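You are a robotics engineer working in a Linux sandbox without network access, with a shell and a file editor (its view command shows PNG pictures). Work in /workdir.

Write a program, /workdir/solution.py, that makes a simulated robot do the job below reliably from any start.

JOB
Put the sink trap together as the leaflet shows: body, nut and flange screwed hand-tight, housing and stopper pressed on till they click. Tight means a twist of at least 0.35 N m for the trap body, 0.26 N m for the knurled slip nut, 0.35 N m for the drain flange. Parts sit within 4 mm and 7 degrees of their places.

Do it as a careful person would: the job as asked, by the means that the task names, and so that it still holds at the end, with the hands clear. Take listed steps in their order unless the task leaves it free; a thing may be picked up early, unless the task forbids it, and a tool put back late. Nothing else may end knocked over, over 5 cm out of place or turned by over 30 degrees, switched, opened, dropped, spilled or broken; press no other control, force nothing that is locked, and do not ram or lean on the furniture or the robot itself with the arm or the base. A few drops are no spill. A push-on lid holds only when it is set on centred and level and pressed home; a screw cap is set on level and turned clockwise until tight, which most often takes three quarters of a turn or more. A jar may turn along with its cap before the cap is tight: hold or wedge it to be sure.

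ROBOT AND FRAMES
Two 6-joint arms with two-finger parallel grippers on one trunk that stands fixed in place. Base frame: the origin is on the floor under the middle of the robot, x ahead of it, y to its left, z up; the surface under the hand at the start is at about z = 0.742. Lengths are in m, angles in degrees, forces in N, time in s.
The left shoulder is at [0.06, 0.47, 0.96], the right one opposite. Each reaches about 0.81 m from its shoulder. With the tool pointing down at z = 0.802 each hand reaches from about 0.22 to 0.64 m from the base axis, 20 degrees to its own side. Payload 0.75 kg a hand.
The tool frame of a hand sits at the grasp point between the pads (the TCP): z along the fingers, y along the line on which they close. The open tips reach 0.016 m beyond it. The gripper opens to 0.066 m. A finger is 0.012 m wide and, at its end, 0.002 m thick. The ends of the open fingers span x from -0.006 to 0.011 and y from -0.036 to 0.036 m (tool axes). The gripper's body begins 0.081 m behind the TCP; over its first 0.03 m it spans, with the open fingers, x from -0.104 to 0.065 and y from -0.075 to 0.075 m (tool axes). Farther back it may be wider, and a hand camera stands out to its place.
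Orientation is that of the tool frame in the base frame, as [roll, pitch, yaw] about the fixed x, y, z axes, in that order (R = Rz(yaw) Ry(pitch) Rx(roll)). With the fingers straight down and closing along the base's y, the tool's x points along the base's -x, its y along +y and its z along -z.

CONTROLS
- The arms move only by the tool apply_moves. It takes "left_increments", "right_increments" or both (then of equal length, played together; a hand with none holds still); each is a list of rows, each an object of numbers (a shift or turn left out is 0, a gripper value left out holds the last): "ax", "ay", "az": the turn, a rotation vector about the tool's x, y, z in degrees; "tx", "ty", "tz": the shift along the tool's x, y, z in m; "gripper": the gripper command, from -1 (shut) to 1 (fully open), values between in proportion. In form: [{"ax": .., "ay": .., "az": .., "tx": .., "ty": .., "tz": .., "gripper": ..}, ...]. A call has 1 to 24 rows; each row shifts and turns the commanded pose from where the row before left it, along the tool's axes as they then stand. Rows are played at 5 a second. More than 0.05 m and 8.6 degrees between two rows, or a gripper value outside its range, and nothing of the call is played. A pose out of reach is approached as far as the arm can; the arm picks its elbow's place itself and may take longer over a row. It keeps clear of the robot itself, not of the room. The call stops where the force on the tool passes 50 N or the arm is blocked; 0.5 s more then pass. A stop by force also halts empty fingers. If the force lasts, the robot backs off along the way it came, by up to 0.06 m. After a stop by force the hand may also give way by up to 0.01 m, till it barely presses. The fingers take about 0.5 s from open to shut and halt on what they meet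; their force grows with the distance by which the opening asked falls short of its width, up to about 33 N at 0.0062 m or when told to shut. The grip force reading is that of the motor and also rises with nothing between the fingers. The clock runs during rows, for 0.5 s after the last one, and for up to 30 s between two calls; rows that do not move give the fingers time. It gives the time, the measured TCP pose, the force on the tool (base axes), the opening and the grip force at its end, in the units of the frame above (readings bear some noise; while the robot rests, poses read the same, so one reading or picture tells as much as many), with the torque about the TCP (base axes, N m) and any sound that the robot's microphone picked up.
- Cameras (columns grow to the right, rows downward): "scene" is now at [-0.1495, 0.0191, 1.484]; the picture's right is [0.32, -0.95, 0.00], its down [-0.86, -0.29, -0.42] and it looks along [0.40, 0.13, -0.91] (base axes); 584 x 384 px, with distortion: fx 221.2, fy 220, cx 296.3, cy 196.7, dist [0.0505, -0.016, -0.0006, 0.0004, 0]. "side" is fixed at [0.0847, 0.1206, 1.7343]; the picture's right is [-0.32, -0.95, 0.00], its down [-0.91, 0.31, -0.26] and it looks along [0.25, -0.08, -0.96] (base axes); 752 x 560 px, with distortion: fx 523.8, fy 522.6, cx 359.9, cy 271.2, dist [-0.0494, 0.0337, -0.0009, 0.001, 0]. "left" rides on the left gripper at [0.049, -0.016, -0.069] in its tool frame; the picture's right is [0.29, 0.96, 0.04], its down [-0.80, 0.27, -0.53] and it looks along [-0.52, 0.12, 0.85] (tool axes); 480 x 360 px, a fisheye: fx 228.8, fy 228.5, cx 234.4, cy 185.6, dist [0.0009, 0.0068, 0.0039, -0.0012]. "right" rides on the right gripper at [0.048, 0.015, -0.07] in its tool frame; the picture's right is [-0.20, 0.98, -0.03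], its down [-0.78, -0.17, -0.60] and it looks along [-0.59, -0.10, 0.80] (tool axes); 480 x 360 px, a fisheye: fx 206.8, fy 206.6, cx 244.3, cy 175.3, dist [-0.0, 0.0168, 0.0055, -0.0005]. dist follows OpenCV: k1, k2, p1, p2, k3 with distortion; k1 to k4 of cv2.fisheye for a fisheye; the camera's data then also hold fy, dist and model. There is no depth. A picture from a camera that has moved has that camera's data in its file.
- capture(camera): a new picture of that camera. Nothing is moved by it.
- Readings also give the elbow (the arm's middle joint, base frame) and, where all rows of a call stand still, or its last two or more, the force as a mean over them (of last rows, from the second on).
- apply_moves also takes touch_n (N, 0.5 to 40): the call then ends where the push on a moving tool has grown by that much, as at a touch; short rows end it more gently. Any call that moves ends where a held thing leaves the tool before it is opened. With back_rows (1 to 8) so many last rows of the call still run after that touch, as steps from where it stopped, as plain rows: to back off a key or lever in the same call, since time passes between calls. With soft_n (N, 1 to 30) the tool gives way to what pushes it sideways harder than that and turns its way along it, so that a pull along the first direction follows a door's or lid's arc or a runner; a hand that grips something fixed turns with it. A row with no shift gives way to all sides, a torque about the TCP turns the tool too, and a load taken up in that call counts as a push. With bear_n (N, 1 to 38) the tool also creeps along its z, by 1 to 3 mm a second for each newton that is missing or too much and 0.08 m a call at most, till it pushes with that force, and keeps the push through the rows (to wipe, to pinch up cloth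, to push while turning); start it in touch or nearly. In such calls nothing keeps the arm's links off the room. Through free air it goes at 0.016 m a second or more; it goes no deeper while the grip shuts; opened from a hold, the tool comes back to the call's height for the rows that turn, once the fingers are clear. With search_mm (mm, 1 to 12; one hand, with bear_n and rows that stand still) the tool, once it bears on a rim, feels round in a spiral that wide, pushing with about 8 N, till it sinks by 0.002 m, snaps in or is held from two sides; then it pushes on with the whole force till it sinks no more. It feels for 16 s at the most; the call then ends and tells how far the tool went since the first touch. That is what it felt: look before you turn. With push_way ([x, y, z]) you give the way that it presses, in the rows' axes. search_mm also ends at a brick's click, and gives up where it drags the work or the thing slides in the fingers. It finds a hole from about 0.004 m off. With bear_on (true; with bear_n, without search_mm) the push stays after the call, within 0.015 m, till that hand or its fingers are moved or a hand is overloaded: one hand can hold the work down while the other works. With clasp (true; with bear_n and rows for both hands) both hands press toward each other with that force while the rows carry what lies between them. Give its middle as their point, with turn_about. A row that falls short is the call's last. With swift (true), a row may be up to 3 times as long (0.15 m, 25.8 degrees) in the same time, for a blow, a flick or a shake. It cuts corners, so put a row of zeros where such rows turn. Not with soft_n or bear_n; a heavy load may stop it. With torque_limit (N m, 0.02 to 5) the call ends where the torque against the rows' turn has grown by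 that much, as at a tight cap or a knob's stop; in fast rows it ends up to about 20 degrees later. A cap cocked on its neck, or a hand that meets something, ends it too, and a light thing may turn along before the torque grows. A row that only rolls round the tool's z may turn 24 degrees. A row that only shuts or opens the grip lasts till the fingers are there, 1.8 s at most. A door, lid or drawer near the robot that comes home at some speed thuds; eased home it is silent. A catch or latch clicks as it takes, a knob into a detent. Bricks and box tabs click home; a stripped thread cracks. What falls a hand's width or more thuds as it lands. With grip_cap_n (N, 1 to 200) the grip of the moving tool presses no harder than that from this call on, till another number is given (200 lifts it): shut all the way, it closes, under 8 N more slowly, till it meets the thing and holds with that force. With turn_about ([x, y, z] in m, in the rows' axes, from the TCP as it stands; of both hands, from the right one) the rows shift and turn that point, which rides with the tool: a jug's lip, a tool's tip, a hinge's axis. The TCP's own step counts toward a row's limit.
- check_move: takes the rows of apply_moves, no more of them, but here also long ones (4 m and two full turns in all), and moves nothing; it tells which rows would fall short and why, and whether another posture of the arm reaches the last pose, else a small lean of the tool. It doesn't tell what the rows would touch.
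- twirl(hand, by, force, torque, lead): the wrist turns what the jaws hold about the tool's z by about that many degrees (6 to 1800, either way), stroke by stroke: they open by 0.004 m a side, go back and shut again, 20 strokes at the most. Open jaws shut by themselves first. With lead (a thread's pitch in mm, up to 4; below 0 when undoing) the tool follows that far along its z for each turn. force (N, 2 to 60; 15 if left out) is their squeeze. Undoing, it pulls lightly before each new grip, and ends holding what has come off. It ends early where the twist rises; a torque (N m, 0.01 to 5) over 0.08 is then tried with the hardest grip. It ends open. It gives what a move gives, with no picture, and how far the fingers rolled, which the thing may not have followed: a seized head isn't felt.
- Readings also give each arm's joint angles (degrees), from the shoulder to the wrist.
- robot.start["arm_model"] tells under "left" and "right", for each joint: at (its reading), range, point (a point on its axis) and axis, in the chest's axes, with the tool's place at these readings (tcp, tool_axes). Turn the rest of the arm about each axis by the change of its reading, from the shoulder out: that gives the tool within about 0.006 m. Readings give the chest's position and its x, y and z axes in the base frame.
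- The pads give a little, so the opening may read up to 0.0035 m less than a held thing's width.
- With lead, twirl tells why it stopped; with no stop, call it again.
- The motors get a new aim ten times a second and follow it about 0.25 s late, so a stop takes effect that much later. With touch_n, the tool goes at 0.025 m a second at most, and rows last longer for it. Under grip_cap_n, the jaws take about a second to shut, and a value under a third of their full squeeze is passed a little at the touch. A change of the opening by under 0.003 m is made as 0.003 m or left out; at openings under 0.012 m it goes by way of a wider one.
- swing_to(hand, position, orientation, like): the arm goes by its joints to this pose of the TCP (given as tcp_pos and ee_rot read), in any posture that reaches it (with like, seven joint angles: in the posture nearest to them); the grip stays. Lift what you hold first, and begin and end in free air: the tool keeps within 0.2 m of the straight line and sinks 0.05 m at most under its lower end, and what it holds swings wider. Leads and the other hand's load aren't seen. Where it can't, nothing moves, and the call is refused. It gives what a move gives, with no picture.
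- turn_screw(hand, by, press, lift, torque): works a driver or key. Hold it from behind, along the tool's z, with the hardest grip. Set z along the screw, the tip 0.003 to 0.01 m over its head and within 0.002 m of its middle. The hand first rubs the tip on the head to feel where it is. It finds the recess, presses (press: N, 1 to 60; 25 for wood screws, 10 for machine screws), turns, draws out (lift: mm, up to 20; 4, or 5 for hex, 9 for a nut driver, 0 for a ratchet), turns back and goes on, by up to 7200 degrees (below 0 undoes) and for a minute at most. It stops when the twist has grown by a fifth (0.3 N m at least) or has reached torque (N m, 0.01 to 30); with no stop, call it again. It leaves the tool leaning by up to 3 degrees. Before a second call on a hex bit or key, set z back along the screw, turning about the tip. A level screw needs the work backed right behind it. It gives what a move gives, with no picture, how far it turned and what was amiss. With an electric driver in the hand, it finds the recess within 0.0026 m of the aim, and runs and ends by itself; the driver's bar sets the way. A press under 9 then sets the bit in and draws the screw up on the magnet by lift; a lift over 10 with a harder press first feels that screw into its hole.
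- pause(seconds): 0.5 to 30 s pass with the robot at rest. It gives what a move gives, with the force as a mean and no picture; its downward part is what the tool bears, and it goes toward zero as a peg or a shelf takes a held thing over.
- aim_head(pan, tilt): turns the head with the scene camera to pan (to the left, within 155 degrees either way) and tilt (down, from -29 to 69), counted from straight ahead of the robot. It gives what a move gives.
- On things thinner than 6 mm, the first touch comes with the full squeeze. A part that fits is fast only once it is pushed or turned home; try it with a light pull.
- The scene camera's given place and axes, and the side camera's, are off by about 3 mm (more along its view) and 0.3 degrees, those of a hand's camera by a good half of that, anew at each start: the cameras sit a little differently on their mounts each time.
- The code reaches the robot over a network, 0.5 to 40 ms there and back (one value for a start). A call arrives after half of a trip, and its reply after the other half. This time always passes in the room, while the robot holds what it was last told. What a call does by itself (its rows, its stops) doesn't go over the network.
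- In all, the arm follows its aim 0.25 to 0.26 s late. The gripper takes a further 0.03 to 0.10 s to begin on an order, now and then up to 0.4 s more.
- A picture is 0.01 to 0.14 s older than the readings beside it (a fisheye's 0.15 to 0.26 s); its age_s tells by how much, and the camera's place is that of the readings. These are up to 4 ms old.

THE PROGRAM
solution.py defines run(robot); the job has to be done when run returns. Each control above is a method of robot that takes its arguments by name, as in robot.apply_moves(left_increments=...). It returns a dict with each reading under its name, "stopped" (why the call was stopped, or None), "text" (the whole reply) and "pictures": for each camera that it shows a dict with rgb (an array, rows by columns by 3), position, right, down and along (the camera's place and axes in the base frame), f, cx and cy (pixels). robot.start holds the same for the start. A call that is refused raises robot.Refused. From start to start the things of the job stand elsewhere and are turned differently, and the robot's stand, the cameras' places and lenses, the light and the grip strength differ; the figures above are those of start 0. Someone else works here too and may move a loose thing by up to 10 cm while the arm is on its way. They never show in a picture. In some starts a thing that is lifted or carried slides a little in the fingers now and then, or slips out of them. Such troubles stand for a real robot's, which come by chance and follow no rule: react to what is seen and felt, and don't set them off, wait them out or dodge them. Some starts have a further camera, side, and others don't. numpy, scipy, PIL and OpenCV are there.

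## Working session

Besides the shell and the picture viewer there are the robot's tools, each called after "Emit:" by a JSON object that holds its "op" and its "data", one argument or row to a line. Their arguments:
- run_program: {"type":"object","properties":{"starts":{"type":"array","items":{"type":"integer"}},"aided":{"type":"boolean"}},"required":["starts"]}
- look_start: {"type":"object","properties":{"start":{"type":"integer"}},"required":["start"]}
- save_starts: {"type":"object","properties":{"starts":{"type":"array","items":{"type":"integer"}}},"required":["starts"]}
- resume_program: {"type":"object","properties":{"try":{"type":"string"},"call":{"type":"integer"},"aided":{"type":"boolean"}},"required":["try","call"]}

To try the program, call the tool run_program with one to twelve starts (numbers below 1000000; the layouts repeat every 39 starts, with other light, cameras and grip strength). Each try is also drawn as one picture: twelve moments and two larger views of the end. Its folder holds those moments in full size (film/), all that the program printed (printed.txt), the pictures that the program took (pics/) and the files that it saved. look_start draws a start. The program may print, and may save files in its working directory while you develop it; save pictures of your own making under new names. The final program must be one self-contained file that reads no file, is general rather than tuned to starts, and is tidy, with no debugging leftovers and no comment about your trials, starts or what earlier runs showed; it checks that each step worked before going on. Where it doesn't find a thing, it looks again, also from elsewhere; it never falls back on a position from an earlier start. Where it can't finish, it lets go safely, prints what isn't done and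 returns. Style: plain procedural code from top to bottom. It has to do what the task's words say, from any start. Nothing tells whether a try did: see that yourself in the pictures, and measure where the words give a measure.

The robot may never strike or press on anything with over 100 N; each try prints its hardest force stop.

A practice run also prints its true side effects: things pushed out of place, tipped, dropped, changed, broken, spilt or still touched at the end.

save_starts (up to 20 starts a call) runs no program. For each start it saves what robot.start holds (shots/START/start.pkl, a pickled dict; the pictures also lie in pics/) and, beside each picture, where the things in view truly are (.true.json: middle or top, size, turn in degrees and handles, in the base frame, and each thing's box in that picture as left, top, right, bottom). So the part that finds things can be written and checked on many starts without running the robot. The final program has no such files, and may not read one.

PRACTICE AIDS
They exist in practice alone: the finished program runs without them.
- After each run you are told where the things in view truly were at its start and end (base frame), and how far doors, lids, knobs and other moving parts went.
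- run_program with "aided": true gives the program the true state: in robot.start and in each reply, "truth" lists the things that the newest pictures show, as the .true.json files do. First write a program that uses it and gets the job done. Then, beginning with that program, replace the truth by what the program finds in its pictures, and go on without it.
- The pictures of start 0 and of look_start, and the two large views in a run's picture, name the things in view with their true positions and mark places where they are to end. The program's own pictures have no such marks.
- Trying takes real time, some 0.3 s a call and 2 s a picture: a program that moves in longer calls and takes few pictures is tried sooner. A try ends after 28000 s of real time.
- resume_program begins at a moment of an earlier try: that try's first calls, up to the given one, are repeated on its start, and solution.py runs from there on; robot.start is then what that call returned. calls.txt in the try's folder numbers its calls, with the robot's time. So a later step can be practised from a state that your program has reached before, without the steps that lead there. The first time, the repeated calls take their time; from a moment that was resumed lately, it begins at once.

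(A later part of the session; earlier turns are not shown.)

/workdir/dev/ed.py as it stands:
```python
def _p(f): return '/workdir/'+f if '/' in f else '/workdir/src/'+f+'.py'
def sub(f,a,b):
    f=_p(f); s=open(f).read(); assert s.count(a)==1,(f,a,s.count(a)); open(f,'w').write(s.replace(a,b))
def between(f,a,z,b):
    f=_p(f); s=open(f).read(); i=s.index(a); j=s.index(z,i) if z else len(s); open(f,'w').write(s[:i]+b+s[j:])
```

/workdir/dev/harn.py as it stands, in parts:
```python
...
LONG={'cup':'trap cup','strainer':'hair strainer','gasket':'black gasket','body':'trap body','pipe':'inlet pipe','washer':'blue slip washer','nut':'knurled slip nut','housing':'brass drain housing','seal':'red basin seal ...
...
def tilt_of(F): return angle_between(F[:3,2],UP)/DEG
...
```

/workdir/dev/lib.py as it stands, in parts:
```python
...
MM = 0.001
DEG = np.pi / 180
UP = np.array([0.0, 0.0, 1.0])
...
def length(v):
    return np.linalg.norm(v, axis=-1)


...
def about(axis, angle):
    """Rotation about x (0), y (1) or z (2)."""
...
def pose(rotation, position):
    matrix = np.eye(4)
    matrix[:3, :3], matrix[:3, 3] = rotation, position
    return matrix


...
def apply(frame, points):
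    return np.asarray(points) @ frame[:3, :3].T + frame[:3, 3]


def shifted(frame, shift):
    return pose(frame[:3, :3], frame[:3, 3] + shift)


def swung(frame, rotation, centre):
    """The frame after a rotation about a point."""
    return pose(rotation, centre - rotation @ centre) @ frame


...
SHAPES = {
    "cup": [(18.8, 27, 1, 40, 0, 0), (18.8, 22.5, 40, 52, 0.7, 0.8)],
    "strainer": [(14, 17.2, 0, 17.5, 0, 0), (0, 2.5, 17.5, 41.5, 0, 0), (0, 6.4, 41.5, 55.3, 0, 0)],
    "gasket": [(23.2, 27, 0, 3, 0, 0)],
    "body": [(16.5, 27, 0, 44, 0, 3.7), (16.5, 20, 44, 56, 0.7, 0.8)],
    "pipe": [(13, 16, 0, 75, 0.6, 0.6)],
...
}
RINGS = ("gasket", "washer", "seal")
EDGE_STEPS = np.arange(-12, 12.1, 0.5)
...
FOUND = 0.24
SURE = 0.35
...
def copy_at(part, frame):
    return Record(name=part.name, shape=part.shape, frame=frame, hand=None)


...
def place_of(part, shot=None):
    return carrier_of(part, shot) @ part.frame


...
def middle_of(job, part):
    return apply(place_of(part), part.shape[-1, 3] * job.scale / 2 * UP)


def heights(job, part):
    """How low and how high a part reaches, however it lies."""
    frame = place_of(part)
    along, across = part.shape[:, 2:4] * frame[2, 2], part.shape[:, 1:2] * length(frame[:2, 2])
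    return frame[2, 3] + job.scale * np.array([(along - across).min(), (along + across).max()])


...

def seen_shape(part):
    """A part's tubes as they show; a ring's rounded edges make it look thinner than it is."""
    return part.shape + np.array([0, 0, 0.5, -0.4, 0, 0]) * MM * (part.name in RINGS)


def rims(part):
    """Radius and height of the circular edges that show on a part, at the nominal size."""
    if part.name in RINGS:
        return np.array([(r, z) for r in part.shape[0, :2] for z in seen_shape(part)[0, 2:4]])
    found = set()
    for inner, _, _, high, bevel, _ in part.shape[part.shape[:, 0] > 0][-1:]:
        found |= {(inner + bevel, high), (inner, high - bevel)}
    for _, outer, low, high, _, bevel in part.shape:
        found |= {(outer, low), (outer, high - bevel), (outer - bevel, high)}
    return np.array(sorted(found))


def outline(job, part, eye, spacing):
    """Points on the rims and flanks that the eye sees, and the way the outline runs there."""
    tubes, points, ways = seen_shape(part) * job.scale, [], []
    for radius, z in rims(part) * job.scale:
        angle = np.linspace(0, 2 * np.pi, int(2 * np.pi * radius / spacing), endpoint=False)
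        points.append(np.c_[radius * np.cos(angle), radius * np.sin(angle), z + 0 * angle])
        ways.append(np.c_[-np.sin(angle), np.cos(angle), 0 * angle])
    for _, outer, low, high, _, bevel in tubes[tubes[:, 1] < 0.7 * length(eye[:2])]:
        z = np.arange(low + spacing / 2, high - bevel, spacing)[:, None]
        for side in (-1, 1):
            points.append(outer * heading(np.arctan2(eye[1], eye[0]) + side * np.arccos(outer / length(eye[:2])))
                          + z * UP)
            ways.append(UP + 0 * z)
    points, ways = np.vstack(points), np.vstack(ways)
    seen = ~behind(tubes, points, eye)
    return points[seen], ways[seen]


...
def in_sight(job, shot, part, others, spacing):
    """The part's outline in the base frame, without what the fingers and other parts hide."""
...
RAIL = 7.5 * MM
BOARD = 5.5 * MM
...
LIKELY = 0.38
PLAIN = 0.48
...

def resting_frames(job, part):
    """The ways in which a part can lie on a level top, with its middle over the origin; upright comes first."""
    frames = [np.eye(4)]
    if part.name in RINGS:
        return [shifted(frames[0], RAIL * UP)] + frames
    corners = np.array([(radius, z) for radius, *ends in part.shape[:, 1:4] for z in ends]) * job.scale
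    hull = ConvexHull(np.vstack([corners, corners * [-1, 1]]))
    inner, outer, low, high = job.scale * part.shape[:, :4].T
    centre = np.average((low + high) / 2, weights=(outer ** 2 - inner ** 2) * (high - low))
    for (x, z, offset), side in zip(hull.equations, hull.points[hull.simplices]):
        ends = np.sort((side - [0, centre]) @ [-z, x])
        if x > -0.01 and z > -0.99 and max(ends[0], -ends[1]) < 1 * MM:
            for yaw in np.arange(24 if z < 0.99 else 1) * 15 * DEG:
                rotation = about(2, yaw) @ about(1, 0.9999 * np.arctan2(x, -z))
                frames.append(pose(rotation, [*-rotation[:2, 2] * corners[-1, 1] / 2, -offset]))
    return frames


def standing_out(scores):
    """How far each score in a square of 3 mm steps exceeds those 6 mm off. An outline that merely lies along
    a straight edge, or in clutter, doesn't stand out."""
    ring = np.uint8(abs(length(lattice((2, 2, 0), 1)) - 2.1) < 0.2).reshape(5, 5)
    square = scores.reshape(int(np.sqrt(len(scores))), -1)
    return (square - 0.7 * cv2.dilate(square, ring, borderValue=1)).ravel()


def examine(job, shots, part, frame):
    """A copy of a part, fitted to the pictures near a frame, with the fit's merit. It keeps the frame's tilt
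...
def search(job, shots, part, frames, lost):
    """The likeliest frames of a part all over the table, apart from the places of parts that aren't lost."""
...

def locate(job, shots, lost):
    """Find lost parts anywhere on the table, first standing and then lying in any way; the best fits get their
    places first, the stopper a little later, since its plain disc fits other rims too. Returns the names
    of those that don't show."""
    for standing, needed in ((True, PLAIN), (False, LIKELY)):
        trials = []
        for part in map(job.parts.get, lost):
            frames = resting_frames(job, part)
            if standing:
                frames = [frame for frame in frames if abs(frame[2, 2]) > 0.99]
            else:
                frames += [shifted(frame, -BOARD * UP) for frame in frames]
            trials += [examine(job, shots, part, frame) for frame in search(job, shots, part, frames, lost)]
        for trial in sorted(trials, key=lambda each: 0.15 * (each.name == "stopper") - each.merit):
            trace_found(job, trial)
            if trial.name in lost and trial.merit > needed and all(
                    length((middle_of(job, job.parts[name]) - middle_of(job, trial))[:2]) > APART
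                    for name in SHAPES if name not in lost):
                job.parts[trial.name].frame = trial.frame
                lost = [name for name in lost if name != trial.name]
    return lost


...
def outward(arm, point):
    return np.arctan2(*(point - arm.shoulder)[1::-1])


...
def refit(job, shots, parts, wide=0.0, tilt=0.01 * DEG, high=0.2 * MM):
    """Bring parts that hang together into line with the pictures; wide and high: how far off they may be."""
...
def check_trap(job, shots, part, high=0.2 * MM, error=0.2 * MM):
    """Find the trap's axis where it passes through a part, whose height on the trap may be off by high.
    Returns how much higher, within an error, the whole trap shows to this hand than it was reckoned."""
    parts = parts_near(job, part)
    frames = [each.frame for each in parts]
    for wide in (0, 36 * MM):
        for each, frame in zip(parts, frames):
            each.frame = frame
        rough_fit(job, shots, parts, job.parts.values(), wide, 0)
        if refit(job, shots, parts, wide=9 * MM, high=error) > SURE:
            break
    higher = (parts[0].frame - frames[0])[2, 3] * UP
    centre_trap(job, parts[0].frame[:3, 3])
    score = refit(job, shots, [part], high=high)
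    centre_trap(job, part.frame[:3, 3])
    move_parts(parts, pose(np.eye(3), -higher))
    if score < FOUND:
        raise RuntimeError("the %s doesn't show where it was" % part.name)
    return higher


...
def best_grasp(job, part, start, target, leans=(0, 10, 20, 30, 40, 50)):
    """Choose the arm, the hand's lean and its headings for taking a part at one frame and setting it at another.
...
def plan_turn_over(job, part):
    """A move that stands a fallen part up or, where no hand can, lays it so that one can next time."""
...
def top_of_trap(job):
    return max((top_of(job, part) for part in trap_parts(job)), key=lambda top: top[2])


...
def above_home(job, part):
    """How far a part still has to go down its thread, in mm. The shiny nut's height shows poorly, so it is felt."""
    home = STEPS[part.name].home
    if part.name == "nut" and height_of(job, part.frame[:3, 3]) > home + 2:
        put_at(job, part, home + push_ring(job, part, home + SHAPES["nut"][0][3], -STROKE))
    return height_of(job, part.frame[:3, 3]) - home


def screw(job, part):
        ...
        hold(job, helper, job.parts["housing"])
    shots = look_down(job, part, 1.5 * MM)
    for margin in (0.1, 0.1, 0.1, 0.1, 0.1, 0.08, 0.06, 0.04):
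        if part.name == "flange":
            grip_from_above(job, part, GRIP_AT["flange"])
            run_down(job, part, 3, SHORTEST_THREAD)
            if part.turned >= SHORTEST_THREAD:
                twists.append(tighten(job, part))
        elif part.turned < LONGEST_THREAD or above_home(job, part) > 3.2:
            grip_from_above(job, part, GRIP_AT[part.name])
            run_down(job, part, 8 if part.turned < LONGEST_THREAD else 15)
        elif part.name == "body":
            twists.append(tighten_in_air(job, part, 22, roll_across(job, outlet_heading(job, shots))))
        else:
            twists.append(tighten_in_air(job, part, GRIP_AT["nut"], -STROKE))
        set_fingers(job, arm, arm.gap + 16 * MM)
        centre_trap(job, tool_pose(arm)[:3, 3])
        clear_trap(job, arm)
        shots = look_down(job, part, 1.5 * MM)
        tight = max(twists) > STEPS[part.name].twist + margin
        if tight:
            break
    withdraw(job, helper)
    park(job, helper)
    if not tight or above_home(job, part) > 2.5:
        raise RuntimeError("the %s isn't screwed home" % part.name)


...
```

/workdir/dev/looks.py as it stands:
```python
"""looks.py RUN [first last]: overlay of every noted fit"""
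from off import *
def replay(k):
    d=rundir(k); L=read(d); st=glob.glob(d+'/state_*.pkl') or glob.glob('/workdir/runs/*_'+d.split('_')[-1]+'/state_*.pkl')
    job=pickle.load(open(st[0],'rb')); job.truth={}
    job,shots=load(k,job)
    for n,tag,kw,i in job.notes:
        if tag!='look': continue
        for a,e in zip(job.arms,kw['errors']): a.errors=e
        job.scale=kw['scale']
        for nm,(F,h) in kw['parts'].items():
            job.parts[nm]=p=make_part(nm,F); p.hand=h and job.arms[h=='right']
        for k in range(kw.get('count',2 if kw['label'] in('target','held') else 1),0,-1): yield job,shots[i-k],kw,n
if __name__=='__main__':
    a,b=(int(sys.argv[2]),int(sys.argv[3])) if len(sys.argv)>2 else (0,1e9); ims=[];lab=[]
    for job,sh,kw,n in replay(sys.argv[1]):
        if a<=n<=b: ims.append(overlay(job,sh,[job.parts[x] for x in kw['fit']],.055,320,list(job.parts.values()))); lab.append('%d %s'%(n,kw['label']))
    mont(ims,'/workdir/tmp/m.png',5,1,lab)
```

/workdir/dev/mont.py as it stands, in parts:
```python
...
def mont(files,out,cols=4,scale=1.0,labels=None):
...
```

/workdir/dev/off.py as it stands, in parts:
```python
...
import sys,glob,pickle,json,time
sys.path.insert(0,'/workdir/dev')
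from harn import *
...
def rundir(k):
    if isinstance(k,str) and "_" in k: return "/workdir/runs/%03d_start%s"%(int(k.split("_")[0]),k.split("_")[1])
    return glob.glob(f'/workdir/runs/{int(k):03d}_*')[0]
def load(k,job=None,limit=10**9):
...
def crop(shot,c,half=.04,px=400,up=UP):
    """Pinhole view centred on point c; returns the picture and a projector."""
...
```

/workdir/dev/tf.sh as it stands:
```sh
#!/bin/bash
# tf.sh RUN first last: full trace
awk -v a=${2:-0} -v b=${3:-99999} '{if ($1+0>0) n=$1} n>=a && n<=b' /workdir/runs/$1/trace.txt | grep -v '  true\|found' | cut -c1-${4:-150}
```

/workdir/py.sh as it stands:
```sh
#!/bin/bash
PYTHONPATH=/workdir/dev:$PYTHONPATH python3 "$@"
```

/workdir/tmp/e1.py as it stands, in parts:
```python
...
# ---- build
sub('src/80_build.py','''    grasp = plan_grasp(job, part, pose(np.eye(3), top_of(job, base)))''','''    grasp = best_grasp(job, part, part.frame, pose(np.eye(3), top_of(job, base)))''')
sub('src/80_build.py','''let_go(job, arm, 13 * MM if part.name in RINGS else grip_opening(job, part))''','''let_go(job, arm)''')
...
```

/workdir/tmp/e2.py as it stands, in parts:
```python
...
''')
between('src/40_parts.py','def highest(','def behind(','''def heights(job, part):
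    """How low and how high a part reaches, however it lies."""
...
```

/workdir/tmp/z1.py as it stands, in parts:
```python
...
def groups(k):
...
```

```bash
cd /workdir && ./py.sh dev/audit.py 59_25 59_43 59_54 59_55 59_56 59_57 59_59; for k in "54 1498 1672" "25 1396 1571"; do set -- $k; dev/tf.sh 059_start$1 $2 $3 170 | grep  ' fit \|rests\|take' | awk '{k=$1 $3} k!=p && l {print l} {l=$0; p=k} END{print l}' | sed 's/moved.*tilt \[/tilt [/' | cut -c1-130; done; ./py.sh dev/looks.py 59_55 1545 1610
```

```text
59_25 body 1212° 0.54/0.50 back -1 | nut 1174° 0.54/0.45 back 0 | flange 959° 0.62/0.55 back 0 | off strainer 1.6 tilt cup 0
      g:s7 f-0 s2 w:s0 f36 s0 f-1 s0 s:s1 f-0 s1 {'sto': [10, 9, 9, 9, 9, -1]}
59_43 body 1253° 0.58/0.54 back -5 | nut 1271° 0.47/0.41 back 0 | flange 990° 0.73/0.65 back 0 | off gasket 1.4 tilt cup 0
      g:s7 f0 s1 w:s0 f-0 s0 s:s2 f-0 s1 
59_54 body 1270° 0.62/0.55 back -6 | nut 1280° 0.47/0.40 back -1 | flange 1256° 0.57/0.48 back 2 | off flange 1.2 tilt cup 0
      g:s8 f1 s1 w:s5 f2 s1 s:s2 f1 s1 {'nut': [8, 2]}
59_55 body 1301° 0.57/0.48 back -2 | nut 1301° 0.43/0.36 back 0 | flange 1295° 0.54/0.43 back 1 | off strainer 1.7 tilt cup 0
      g:s6 f1 s0 w:s0 f0 s0 s:s2 f1 s1 
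59_56 body 1264° 0.58/0.54 back -4 | nut 1272° 0.46/0.38 back 0 | flange 1057° 0.58/0.52 back 1 | off strainer 2.4 tilt cup 0
      g:s6 f1 s1 w:s0 f1 s0 s:s1 f0 s0 
59_57 body 1248° 0.61/0.53 back -3 | nut 1129° 0.51/0.47 back 0 | flange 1109° 0.54/0.46 back 0 | off strainer 2.2 tilt cup 0
      g:s7 f0 s1 w:s0 f-0 s0 s:s1 f-0 s1 {'sto': [12, 0]}
59_59 body 1159° 0.47/0.41 back -5 | nut 1134° 0.43/0.39 back 1 | flange 1076° 0.60/0.54 back 0 | off strainer 2.0 tilt cup 0
      g:s8 f1 s1 w:s0 f1 s0 s:s1 f0 s1 
1498 ===== take stopper right 40.0 184.0 268.67 3.14 | z 295.6 gap 66.0 F [ 1.75  0.57 -1.35] Mz -0.04 
1504 fit stopper x1  score 0.43 tilt [-46.03  -1.13] z 1.7 | err [-1.96  0.21 -2.84] ttilt 52 yaw -92.0
1524 fit stopper x1 held score 0.36 tilt [-45.43  -2.06] z 24.9 | err [-2.23 -0.12 -2.75] ttilt 53 yaw -92.0
1528 fit stopper x1 held score 0.50 tilt [ 1.28  1.47] z 24.6 | err [-1.63 -3.49 -2.05] ttilt 2 yaw -11.0
1578 ===== take stopper right 20.0 179.08 59.49 1.11 | z 198.0 gap 65.7 F [ 4.37  3.02  0.56] Mz 0.00 
1581 fit stopper x1  score 0.43 tilt [-0.00 -0.00] z -1.8 | err [-4.42 -0.64 -2.37] ttilt 0 yaw -11.0
1597 fit stopper x1 held score 0.42 tilt [-0.06  1.41] z 21.9 | err [-4.96 -0.44 -2.89] ttilt 0 yaw -11.0
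1602 fit stopper x1 held score 0.45 tilt [-10.61 -14.92] z 194.6 | err [-1.18  0.95 -1.14] ttilt 10 yaw -132.0
1602 fit flange x1  score 0.51 tilt [-0.00  0.00] z 152.9 | err [-1.24  0.83  0.21] ttilt 0 yaw -34.0
1621 fit stopper x1 held score 0.47 tilt [-1.13  1.39] z 176.9 | err [-2.08  0.32 -1.34] ttilt 0 yaw -131.0
1629 rests -1.64 | z 176.5 gap 49.2 F [ 0.50 -0.10  1.40] Mz 0.01 
1639 fit stopper x1  score 0.26 tilt [-0.00  0.00] z 162.0 | err [ 0.04  1.30  1.63] ttilt 0 yaw -131.0
1396 ===== take stopper right 20.0 28.61 49.23 0.78 | z 207.7 gap 65.5 F [ 3.35  3.76 -0.44] Mz 0.01 
1400 fit stopper x1  score 0.38 tilt [-0.00 -0.00] z -1.0 | err [ 0.94 -0.24 -2.04] ttilt 0 yaw -100.0
1416 fit stopper x1 held score 0.40 tilt [-1.34 -0.37] z 20.3 | err [ 3.70  0.94 -3.08] ttilt 0 yaw -100.0
1420 fit stopper x1 held score 0.39 tilt [ 0.04  4.65] z 188.8 | err [ 2.87  1.31 -0.87] ttilt 20 yaw -78.0
1420 fit flange x1  score 0.50 tilt [-0.00  0.00] z 154.0 | err [-0.01  0.22  0.86] ttilt 0 yaw 23.0
1429 fit stopper x1 held score 0.37 tilt [-1.51  0.90] z 179.2 | err [ 2.29  0.79 -2.11] ttilt 3 yaw -79.0
1434 rests 10.43 | z 190.0 gap 43.0 F [  1.20   1.40  10.30] Mz 0.02 
1439 fit stopper x1 held score 0.42 tilt [-12.02 -10.50] z 196.8 | err [-0.40 -0.24 -0.46] ttilt 9 yaw -79.0
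1439 fit flange x1  score 0.50 tilt [-0.00  0.00] z 154.3 | err [ 0.00  0.18  1.14] ttilt 0 yaw 23.0
1449 fit stopper x1 held score 0.42 tilt [ 2.22  2.70] z 179.6 | err [ 1.78  0.76 -1.76] ttilt 6 yaw -79.0
1458 fit stopper x1 held score 0.41 tilt [ 2.64  2.29] z 180.0 | err [ 1.34  0.25 -1.45] ttilt 6 yaw -79.0
1463 rests 9.17 | z 190.1 gap 43.0 F [ 0.90 -0.70  6.60] Mz 0.03 
1468 fit stopper x1 held score 0.42 tilt [-11.02 -10.38] z 196.7 | err [ 0.22  0.15 -0.82] ttilt 10 yaw -79.0
1468 fit flange x1  score 0.51 tilt [-0.00  0.00] z 154.4 | err [-0.74  0.22  1.16] ttilt 0 yaw 23.0
1477 fit stopper x1 held score 0.42 tilt [ 2.79  2.42] z 181.1 | err [ 2.04  0.31 -1.41] ttilt 6 yaw -79.0
1482 rests 8.58 | z 190.3 gap 43.0 F [ 0.50 -0.10  7.80] Mz 0.02 
1487 fit stopper x1 held score 0.41 tilt [-10.60  -9.54] z 197.8 | err [-0.21 -0.45 -0.79] ttilt 11 yaw -79.0
1487 fit flange x1  score 0.53 tilt [-0.00 -0.00] z 154.1 | err [-0.81  0.23  0.96] ttilt 0 yaw 23.0
1496 fit stopper x1 held score 0.43 tilt [ 2.69  2.26] z 180.9 | err [ 1.79  1.11 -2.59] ttilt 6 yaw -79.0
1501 rests 9.23 | z 191.1 gap 43.0 F [ 0.60  1.10  7.80] Mz 0.00 
1506 fit stopper x1 held score 0.42 tilt [ 5.66  8.40] z 198.5 | err [-0.07 -0.02 -0.31] ttilt 14 yaw -79.0
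1506 fit flange x1  score 0.53 tilt [-0.00 -0.00] z 154.2 | err [-0.70  0.45  1.05] ttilt 0 yaw 23.0
1515 fit stopper x1 held score 0.42 tilt [ 2.97  2.53] z 180.8 | err [ 1.99  1.24 -1.67] ttilt 6 yaw -79.0
1520 rests 9.0 | z 190.9 gap 43.0 F [ 1.50  0.60  8.50] Mz 0.03 
1525 fit stopper x1 held score 0.43 tilt [-12.67  -8.04] z 197.2 | err [ 0.30 -0.09 -1.15] ttilt 12 yaw -81.0
1525 fit flange x1  score 0.54 tilt [-0.00 -0.00] z 154.2 | err [-0.78 -0.60  1.06] ttilt 0 yaw 23.0
1534 fit stopper x1 held score 0.42 tilt [-0.12  1.15] z 178.1 | err [ 1.81  0.04 -1.20] ttilt 2 yaw -81.0
1543 rests -1.39 | z 178.1 gap 42.8 F [ 1.00  1.80  4.50] Mz 0.03 
1550 fit stopper x1  score 0.39 tilt [ 0.00  0.00] z 161.3 | err [-0.03 -0.48  0.04] ttilt 0 yaw -81.0
```

View /workdir/tmp/m.png

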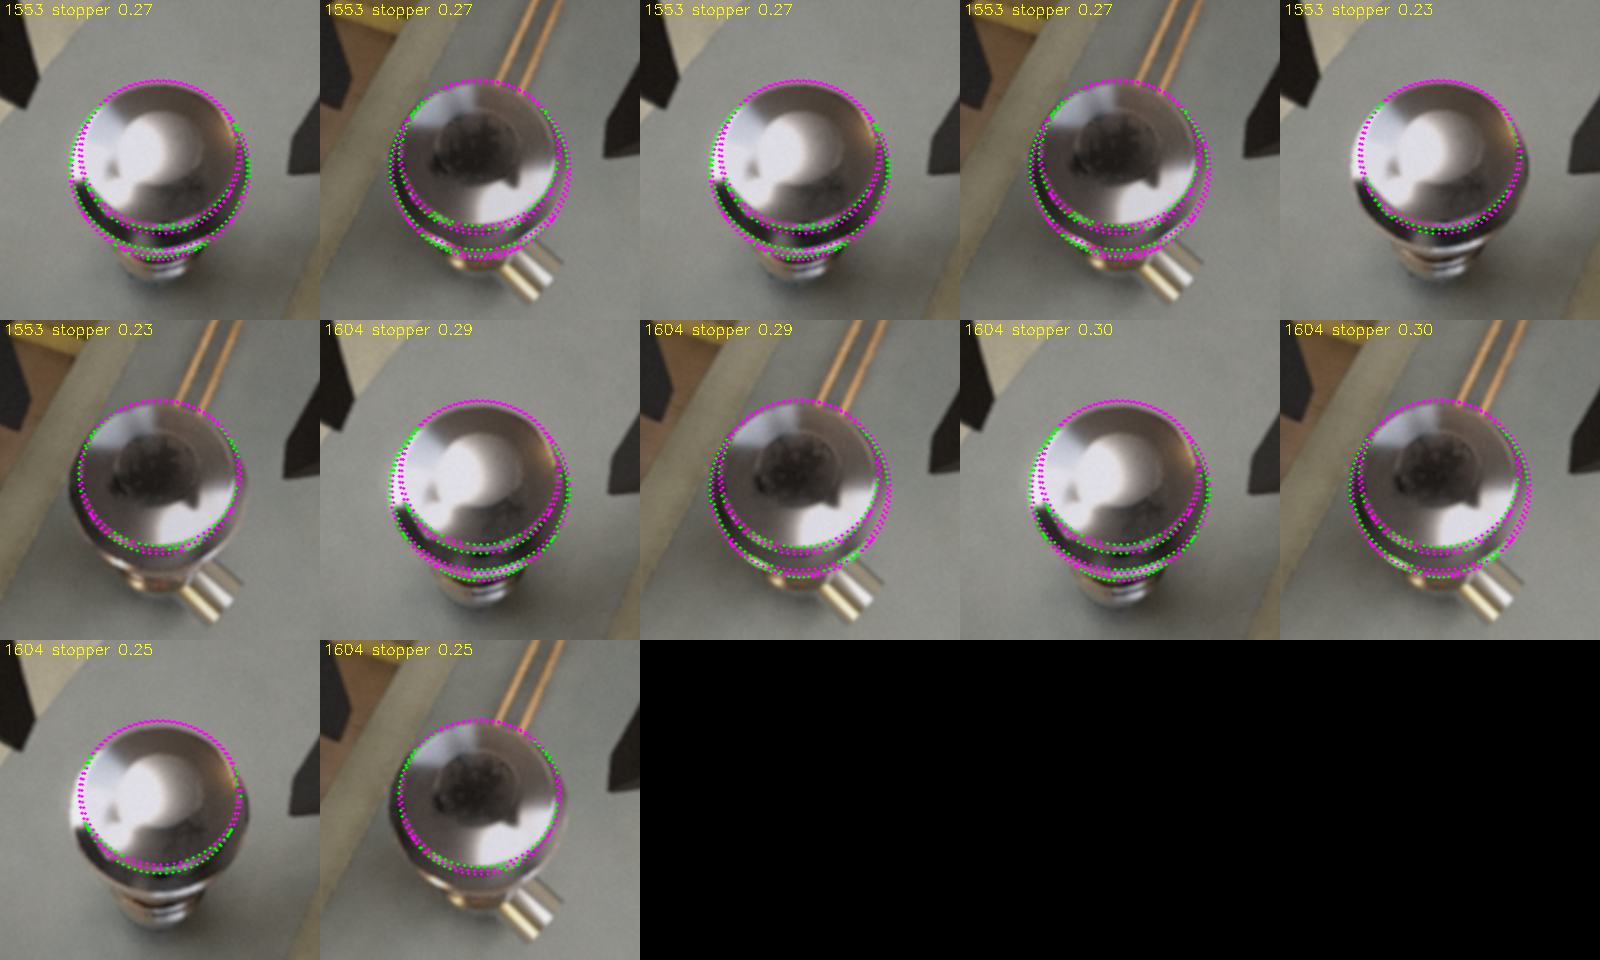

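```bash
cd /workdir && cat dev/looks.py | head -20; cat > tmp/v1.py <<'E'
from z1 import *
ims=[];lab=[]
for k,ns in (('59_25',(1400,1420,1458,1468,1534)),('59_54',(1504,1528,1602))):
  for job,shots,parts,sc,n in groups(k):
    if n in ns and parts[0].name=='stopper':
        p=parts[0]; s=shots[-1]
        im,pr=crop(s,middle_of(job,p),.036,320); raw=im.copy()
        P,_=in_sight(job,s,p,[],2*MM)
        for u in pr(P): cv2.circle(im,tuple(np.round(u).astype(int).tolist()),1,(0,255,0),-1)
        ims+=[raw,im]; lab+=['%d'%n,'%.2f'%sc]
mont(ims,'/workdir/tmp/m.png',4,1,lab)
E
./py.sh tmp/v1.py
```

```text
"""looks.py RUN [first last]: overlay of every noted fit"""
from off import *
def replay(k):
    d=rundir(k); L=read(d); st=glob.glob(d+'/state_*.pkl') or glob.glob('/workdir/runs/*_'+d.split('_')[-1]+'/state_*.pkl')
    job=pickle.load(open(st[0],'rb')); job.truth={}
    job,shots=load(k,job)
    for n,tag,kw,i in job.notes:
        if tag!='look': continue
        for a,e in zip(job.arms,kw['errors']): a.errors=e
        job.scale=kw['scale']
        for nm,(F,h) in kw['parts'].items():
            job.parts[nm]=p=make_part(nm,F); p.hand=h and job.arms[h=='right']
        for k in range(kw.get('count',2 if kw['label'] in('target','held') else 1),0,-1): yield job,shots[i-k],kw,n
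if __name__=='__main__':
    a,b=(int(sys.argv[2]),int(sys.argv[3])) if len(sys.argv)>2 else (0,1e9); ims=[];lab=[]
    for job,sh,kw,n in replay(sys.argv[1]):
        if a<=n<=b: ims.append(overlay(job,sh,[job.parts[x] for x in kw['fit']],.055,320,list(job.parts.values()))); lab.append('%d %s'%(n,kw['label']))
    mont(ims,'/workdir/tmp/m.png',5,1,lab)
```

View /workdir/tmp/m.png

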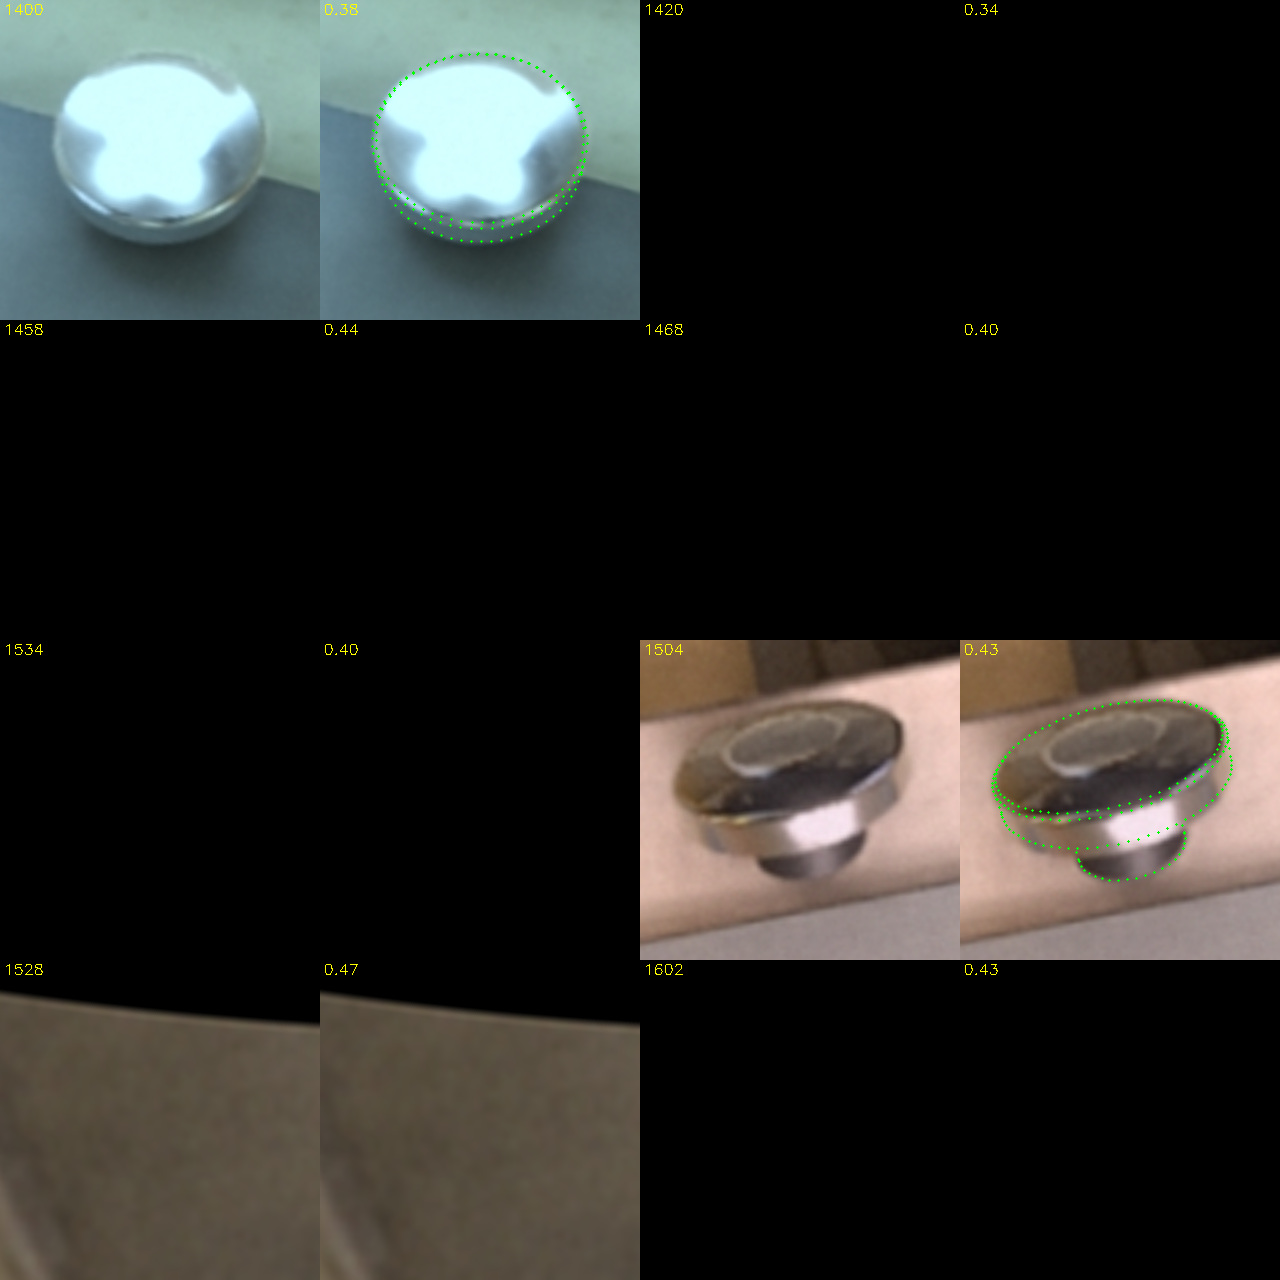

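```bash
cd /workdir && cat > tmp/e.py <<'E'
import sys; sys.path.insert(0,'/workdir/dev')
from ed import *
between('40_parts','def seen_shape','def outline','''def seen_shape(part):
    """A part's tubes as they show: rounded edges make a ring look thinner, and the stopper's cap slopes outward."""
    if part.name == "stopper":
        return np.array(STOPPER_SEEN) * MM
    return part.shape + np.array([0, 0, 0.5, -0.4, 0, 0]) * MM * (part.name in RINGS)


def rims(part):
    """Radius and height of the circular edges that show on a part, at the nominal size."""
    tubes, found = seen_shape(part), set()
    if part.name in RINGS:
        return np.array([(r, z) for r in tubes[0, :2] for z in tubes[0, 2:4]])
    for inner, _, _, high, bevel, _ in tubes[tubes[:, 0] > 0][-1:]:
        found |= {(inner + bevel, high), (inner, high - bevel)}
    for _, outer, low, high, _, bevel in tubes:
        found |= {(outer, low), (outer, high - bevel), (outer - bevel, high)}
    return np.array(sorted(found))


''')
sub('40_parts','RINGS = (','STOPPER_SEEN = [(0, 11.8, 0, 17, 0, 0), (0, 24, 17, 24, 0, 0.9)]\nRINGS = (')
E
python3 tmp/e.py; ./build.sh tmp/t0.py
cat > tmp/v2.py <<'E'
from z1 import *
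# cache all stopper looks
out=[]
for d in sorted(glob.glob('/workdir/runs/05[6-9]_*')):
    k=d[15:17]+'_'+d.split('start')[1]
    for job,shots,parts,sc,n in groups(k):
        if parts[0].name=='stopper':
            j=Record(arms=job.arms,parts=job.parts,scale=job.scale,off=job.off)
            for s in shots: s.lens={a:b for a,b in s.lens.items()}
            out.append(copy.deepcopy((k,n,j,shots)))
pickle.dump(out,open('/workdir/tmp/stop.pkl','wb')); print(len(out))
E
cat > tmp/v3.py <<'E'
from off import *
import lib
lib.trace_fit=lambda *a:None
D=pickle.load(open('/workdir/tmp/stop.pkl','rb'))
for spec in sys.argv[1:]:
    R,z0,z1,b=map(float,spec.split(','))
    lib.STOPPER_SEEN=[(0,11.8,0,z0,0,0),(0,R,z0,z1,0,b)]
    S={}
    for k,n,job,shots in D:
        p=job.parts['stopper']; F=p.frame.copy()
        kind='held%d'%len(shots) if p.hand else 'trap' if len(shots)==2 else 'take'
        if k=='59_25' and n>1460 and p.hand: continue
        sc=refit(job,shots,[p],wide=2.5*MM,high=2.5*MM,tilt=(5 if p.hand else .01)*DEG)
        t=shots[-1].truth.get(LONG['stopper']); P=place_of(p,shots[-1])
        if t: S.setdefault(kind,[]).append((sc,(apply(P,12*MM*job.scale*UP)-t['centre']-job.off)[2]/MM,abs(tilt_of(P)-t.get('tilt',0))))
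        p.frame=F
        for s in shots: s.smooth=None; s.maps={}
    print(spec,*['| %s %.3f z%+.1f±%.1f t%.1f'%(a,np.mean(v,0)[0],np.mean(v,0)[1],np.std(v,0)[1],np.mean(v,0)[2]) for a,v in sorted(S.items())],flush=True)
E
time ./py.sh tmp/v2.py; time (./py.sh tmp/v3.py 24,17,24,.9 24,16,22,0 24,15,22,0 24,15,21,0 & ./py.sh tmp/v3.py 24,14,21,0 24,15,22.5,.6 23.6,15,22,0 24,16,22.5,.5; wait)
```

```text
146
24,14,21,0 | held1 0.474 z+0.2±1.6 t1.5 | held2 0.470 z+1.4±1.3 t1.2 | take 0.490 z-1.1±2.2 t0.1 | trap 0.465 z+0.7±1.1 t0.0
24,17,24,.9 | held1 0.430 z-1.8±1.1 t1.2 | held2 0.427 z-0.9±1.2 t0.9 | take 0.434 z-2.6±1.3 t0.1 | trap 0.424 z-1.1±1.0 t0.0
24,16,22,0 | held1 0.437 z-0.5±1.7 t1.6 | held2 0.453 z+0.2±1.3 t1.1 | take 0.429 z-1.7±2.0 t0.1 | trap 0.470 z-0.4±1.1 t0.0
24,15,22.5,.6 | held1 0.470 z-0.4±1.2 t1.1 | held2 0.481 z+0.5±1.0 t0.8 | take 0.475 z-1.5±1.8 t0.1 | trap 0.458 z-0.1±0.9 t0.0
24,15,22,0 | held1 0.494 z-0.5±1.4 t1.2 | held2 0.504 z+0.3±1.0 t0.9 | take 0.494 z-1.8±2.0 t0.1 | trap 0.465 z-0.3±1.1 t0.0
23.6,15,22,0 | held1 0.502 z-0.1±1.5 t1.3 | held2 0.519 z+0.8±1.1 t1.0 | take 0.499 z-0.6±1.8 t0.1 | trap 0.500 z+0.4±0.9 t0.0
24,15,21,0 | held1 0.430 z+0.3±1.9 t1.6 | held2 0.440 z+1.3±1.4 t0.9 | take 0.437 z-0.9±2.2 t0.1 | trap 0.470 z+0.6±1.1 t0.0
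24,16,22.5,.5 | held1 0.428 z-0.4±1.5 t1.3 | held2 0.428 z+0.4±1.0 t0.8 | take 0.443 z-1.7±1.8 t0.1 | trap 0.475 z-0.3±0.9 t0.0
real	0m44.898s
user	0m39.687s
sys	0m1.695s

real	0m43.808s
user	1m20.201s
sys	0m5.081s
```

```bash
cd /workdir && (./py.sh tmp/v3.py 23.7,14.5,22.3,0 23.7,15,22.4,0 23.4,15,22.4,0 23.8,14.7,22.8,.8 23.7,15,23,0 & ./py.sh tmp/v3.py 23.7,14.7,22.5,.5 23.8,15,23,1 23.7,14.5,22,0 23.7,14,22,0 23.7,14.6,22.7,0; wait)
```

```text
23.7,14.5,22.3,0 | held1 0.512 z-0.3±1.2 t1.5 | held2 0.507 z+0.5±1.1 t1.0 | take 0.514 z-1.4±1.8 t0.1 | trap 0.499 z-0.1±1.0 t0.0
23.7,14.7,22.5,.5 | held1 0.481 z+0.1±1.2 t1.2 | held2 0.491 z+0.8±1.0 t0.9 | take 0.489 z-0.8±1.7 t0.1 | trap 0.474 z+0.4±0.8 t0.0
23.7,15,22.4,0 | held1 0.513 z-0.4±1.3 t1.3 | held2 0.518 z+0.3±1.1 t0.9 | take 0.512 z-1.3±1.8 t0.1 | trap 0.500 z-0.2±1.0 t0.0
23.8,15,23,1 | held1 0.511 z-0.2±1.0 t1.1 | held2 0.522 z+0.5±1.0 t0.6 | take 0.486 z-0.6±1.0 t0.1 | trap 0.437 z+0.4±0.9 t0.0
23.4,15,22.4,0 | held1 0.521 z-0.1±1.4 t1.3 | held2 0.516 z+0.5±1.0 t1.0 | take 0.511 z-0.5±1.8 t0.1 | trap 0.487 z+0.4±0.8 t0.0
23.7,14.5,22,0 | held1 0.503 z+0.0±1.3 t1.4 | held2 0.503 z+0.8±1.0 t0.9 | take 0.513 z-1.0±1.8 t0.1 | trap 0.499 z+0.2±0.9 t0.0
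23.8,14.7,22.8,.8 | held1 0.501 z-0.2±1.0 t1.2 | held2 0.509 z+0.6±1.0 t0.8 | take 0.487 z-0.9±1.4 t0.1 | trap 0.441 z+0.3±0.9 t0.0
23.7,14,22,0 | held1 0.503 z-0.1±1.3 t1.6 | held2 0.491 z+0.8±1.2 t1.3 | take 0.512 z-1.3±1.8 t0.1 | trap 0.501 z+0.2±0.9 t0.0
23.7,15,23,0 | held1 0.520 z-1.1±1.2 t1.3 | held2 0.508 z-0.4±1.2 t1.0 | take 0.514 z-2.1±1.6 t0.1 | trap 0.499 z-0.8±1.0 t0.0
23.7,14.6,22.7,0 | held1 0.521 z-0.7±1.2 t1.4 | held2 0.508 z+0.0±1.1 t1.1 | take 0.512 z-2.1±1.8 t0.1 | trap 0.503 z-0.5±1.0 t0.0
```

```bash
cd /workdir && sed -i "s/'| %s %.3f z/'| %s %.3f(%.2f) z/; s/%(a,np.mean(v,0)\[0\],/%(a,np.mean(v,0)[0],np.min(v,0)[0],/" tmp/v3.py; (./py.sh tmp/v3.py 24,17,24,.9 23.7,15,23.2,1 23.8,15.2,23.4,1.2 24,15,23.5,1.5 23.7,15,23,.8 & ./py.sh tmp/v3.py 24,15,24,2 23.6,15.3,23.3,.9 23.6,15,23,1 23.8,15,23,1 23.7,15.5,23.3,1; wait)
```

```text
24,17,24,.9 | held1 0.430(0.26) z-1.8±1.1 t1.2 | held2 0.427(0.35) z-0.9±1.2 t0.9 | take 0.434(0.33) z-2.6±1.3 t0.1 | trap 0.424(0.34) z-1.1±1.0 t0.0
24,15,24,2 | held1 0.440(0.32) z-1.4±1.3 t1.2 | held2 0.439(0.33) z-0.5±1.2 t1.2 | take 0.420(0.34) z-1.2±1.0 t0.1 | trap 0.388(0.31) z+0.2±1.2 t0.0
23.7,15,23.2,1 | held1 0.515(0.38) z-0.3±0.9 t1.0 | held2 0.521(0.41) z+0.3±1.1 t0.7 | take 0.495(0.41) z-0.5±1.0 t0.1 | trap 0.442(0.35) z+0.4±0.9 t0.0
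23.6,15.3,23.3,.9 | held1 0.511(0.31) z-0.2±1.1 t1.1 | held2 0.512(0.41) z+0.3±1.1 t0.8 | take 0.486(0.40) z-0.4±1.0 t0.1 | trap 0.442(0.34) z+0.4±0.9 t0.0
23.8,15.2,23.4,1.2 | held1 0.516(0.34) z-0.5±0.9 t0.9 | held2 0.528(0.39) z+0.1±1.1 t0.6 | take 0.492(0.40) z-0.6±0.9 t0.1 | trap 0.439(0.34) z+0.2±1.0 t0.0
23.6,15,23,1 | held1 0.516(0.35) z+0.2±0.9 t1.0 | held2 0.522(0.41) z+0.7±1.0 t0.6 | take 0.487(0.38) z+0.1±1.0 t0.1 | trap 0.441(0.34) z+0.8±0.9 t0.0
24,15,23.5,1.5 | held1 0.480(0.34) z-1.0±0.9 t1.0 | held2 0.492(0.41) z-0.2±1.1 t0.7 | take 0.472(0.36) z-1.1±1.0 t0.1 | trap 0.421(0.33) z+0.2±1.1 t0.0
23.8,15,23,1 | held1 0.511(0.38) z-0.2±1.0 t1.1 | held2 0.522(0.41) z+0.5±1.0 t0.6 | take 0.486(0.41) z-0.6±1.0 t0.1 | trap 0.437(0.35) z+0.4±0.9 t0.0
23.7,15,23,.8 | held1 0.508(0.32) z-0.2±1.1 t1.1 | held2 0.511(0.41) z+0.5±1.1 t0.7 | take 0.486(0.39) z-0.7±1.2 t0.1 | trap 0.444(0.35) z+0.3±0.9 t0.0
23.7,15.5,23.3,1 | held1 0.505(0.32) z-0.2±1.0 t1.1 | held2 0.511(0.40) z+0.3±1.1 t0.7 | take 0.478(0.41) z-0.5±1.0 t0.1 | trap 0.441(0.34) z+0.3±1.0 t0.0
```

```bash
cd /workdir && cp tmp/src_058/40_parts.py src/40_parts.py && cat > tmp/e.py <<'E'
import sys; sys.path.insert(0,'/workdir/dev')
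from ed import *
sub('40_parts','[(0, 11.8, 0, 17, 0, 0), (0, 24, 17, 24, 0, 0.9)]','[(0, 11.8, 0, 15, 0, 0), (0, 23.7, 15, 23.2, 0, 1)]')
sub('70_look','''        if refit(job, shots, parts, wide=9 * MM, high=error) > SURE:
''','''        together = refit(job, shots, parts, wide=9 * MM, high=error)
        if together > SURE:
''')
sub('70_look','''    if score < FOUND:
        raise RuntimeError("the %s doesn't show where''','''    if (together if part.name == "cup" else score) < FOUND:
        raise RuntimeError("the %s doesn't show where''')
sub('80_build','above_home(job, part) > 2.5','above_home(job, part) > 3')
between('55_find','def resting_frames','def standing_out','''def tipped(job, part, tilt):
    """Frames of a part that touches a level top at a tilt, toward all sides, with its middle over the origin."""
    frame = pose(about(1, tilt), np.zeros(3))
    frame[:3, 3] -= [middle_of(job, copy_at(part, frame))[0], 0, heights(job, copy_at(part, frame))[0]]
    return [swung(frame, about(2, yaw), UP) for yaw in np.arange(24 if np.sin(tilt) > 0.1 else 1) * 15 * DEG]


def resting_frames(job, part):
    """The ways in which a part can lie on a level top; upright comes first."""
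    frames = [np.eye(4)]
    if part.name in RINGS:
        return [shifted(frames[0], RAIL * UP)] + frames
    corners = np.array([(radius, z) for radius, *ends in part.shape[:, 1:4] for z in ends])
    hull = ConvexHull(np.vstack([corners, corners * [-1, 1]]))
    inner, outer, low, high = part.shape[:, :4].T
    centre = np.average((low + high) / 2, weights=(outer ** 2 - inner ** 2) * (high - low))
    for (x, z, _), side in zip(hull.equations, hull.points[hull.simplices]):
        ends = np.sort((side - [0, centre]) @ [-z, x])
        if x > -0.01 and z > -0.99 and max(ends[0], -ends[1]) < 1 * MM:
            frames += tipped(job, part, 0.9999 * np.arctan2(x, -z))
    return frames


def standing_frames(job, part):
    return [frame for frame in resting_frames(job, part) if abs(frame[2, 2]) > 0.99]


def lying_frames(job, part):
    """On the board or beside it."""
    return [shifted(frame, -depth * UP) for depth in (0, BOARD) for frame in resting_frames(job, part)]


def leaning_frames(job, part):
    """Propped up by something else. A ring looks the same either way up."""
    return [frame for tilt in range(20, 90 if part.name in RINGS else 170, 13) for frame in tipped(job, part, tilt * DEG)]


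''')
between('55_find','def locate','        for trial in sorted','''def locate(job, shots, lost):
    """Find lost parts anywhere on the table: standing, else lying, else leaning, which has to fit better since
    there are so many ways. The best fits get their places first, the stopper a little later, since its plain disc
    fits other rims too. Returns the names of those that don't show."""
    trials = []
    for ways, discount, needed in ((standing_frames, 0, PLAIN), (lying_frames, 0, PLAIN), (leaning_frames, 0.1, LIKELY)):
        for part in map(job.parts.get, lost):
            for frame in search(job, shots, part, ways(job, part), lost):
                trials.append(examine(job, shots, part, frame))
                trials[-1].merit -= discount
''')
E
python3 tmp/e.py; ./build.sh tmp/t0.py
cat > tmp/l1.py <<'E'
# l1.py RUN state a b part: locate a part in the look-round pictures a..b
from off import *
import lib
k,st,a,b,name=sys.argv[1],*map(int,sys.argv[2:5]),sys.argv[5]
job=pickle.load(open(rundir(k)+'/state_%d.pkl'%st,'rb')); job.truth={}
for p in job.parts.values(): p.shape=np.array(SHAPES[p.name])*MM
job,shots=load(k,job); shots=[s for s in shots if a<=s.n<=b]
if len(sys.argv)>6: lib.APART=float(sys.argv[6])*MM
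t=[s.truth[LONG[name]] for s in shots if LONG[name] in s.truth]
print(len(shots),'shots; true',t and (t[-1]['centre'],t[-1].get('tilt')))
p=job.parts[name]
for ways in (standing_frames,lying_frames,leaning_frames):
    t0=time.time(); T=sorted((examine(job,shots,p,f) for f in search(job,shots,p,ways(job,p),[name])),key=lambda t:-t.merit)
    U=[]
    for t in T:
        if all(length(middle_of(job,t)-middle_of(job,u))>8*MM for u in U): U.append(t)
    print(ways.__name__,'%.0fs'%(time.time()-t0),len(T),*['%.2f %s t%.0f;'%(t.merit,((middle_of(job,t)-job.off)/MM).round().astype(int),tilt_of(t.frame)) for t in U[:4]],flush=True)
p.frame=U[0].frame
g=best_grasp(job,p,p.frame,pose(np.eye(3),top_of_trap(job))); print('direct',g.arm.name,g.cost,g.lean/DEG,g.yaw/DEG)
g=plan_turn_over(job,p); print('turn',g.arm.name,g.cost,g.lean/DEG,g.yaw/DEG)
pickle.dump(p.frame,open('/workdir/tmp/lean_%s.pkl'%k,'wb'))
E
(./py.sh tmp/l1.py 59_58 609 650 692 washer > tmp/o1 & ./py.sh tmp/l1.py 58_46 $(ls runs/058_start46/state_* | sed 's/.*state_//; s/.pkl//' | sort -n | sed -n 3p) 340 421 gasket 15 > tmp/o2; wait; cat tmp/o1 tmp/o2)
```

```text
16 shots; true ([0.412, -0.181, 0.763], 137)
standing_frames 5s 5 0.35 [ 608 -424  748] t6; 0.25 [ 331 -283  746] t0; 0.24 [ 369 -100  749] t0; 0.23 [ 592 -293  745] t0;
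lying_frames 8s 5 0.35 [ 608 -424  748] t6; 0.24 [ 332 -283  746] t0; 0.24 [ 369 -100  749] t0; 0.23 [ 592 -293  745] t0;
leaning_frames 209s 23 0.61 [ 173 -457  763] t72; 0.60 [ 398  203  770] t85; 0.59 [ 411 -180  763] t42; 0.57 [ 401  303  770] t85;
direct left inf 0.0 0.0
turn left inf 0.0 0.0
32 shots; true ([0.44, 0.088, 0.762], 85)
standing_frames 7s 5 0.37 [ 398 -268  738] t0; 0.32 [ 628 -419  740] t0; 0.31 [ 593 -475  738] t0; 0.24 [ 559 -132  733] t0;
lying_frames 10s 5 0.37 [ 398 -268  738] t0; 0.32 [ 628 -419  740] t0; 0.31 [ 593 -475  738] t0; 0.24 [ 559 -131  732] t0;
leaning_frames 262s 23 0.75 [ 441   87  763] t84; 0.61 [ 286  155  754] t82; 0.60 [ 290   59  756] t78; 0.60 [ 654  236  749] t55;
direct right 84.50134296607266 50.0 280.6670109261336
turn left inf 0.0 0.0
```

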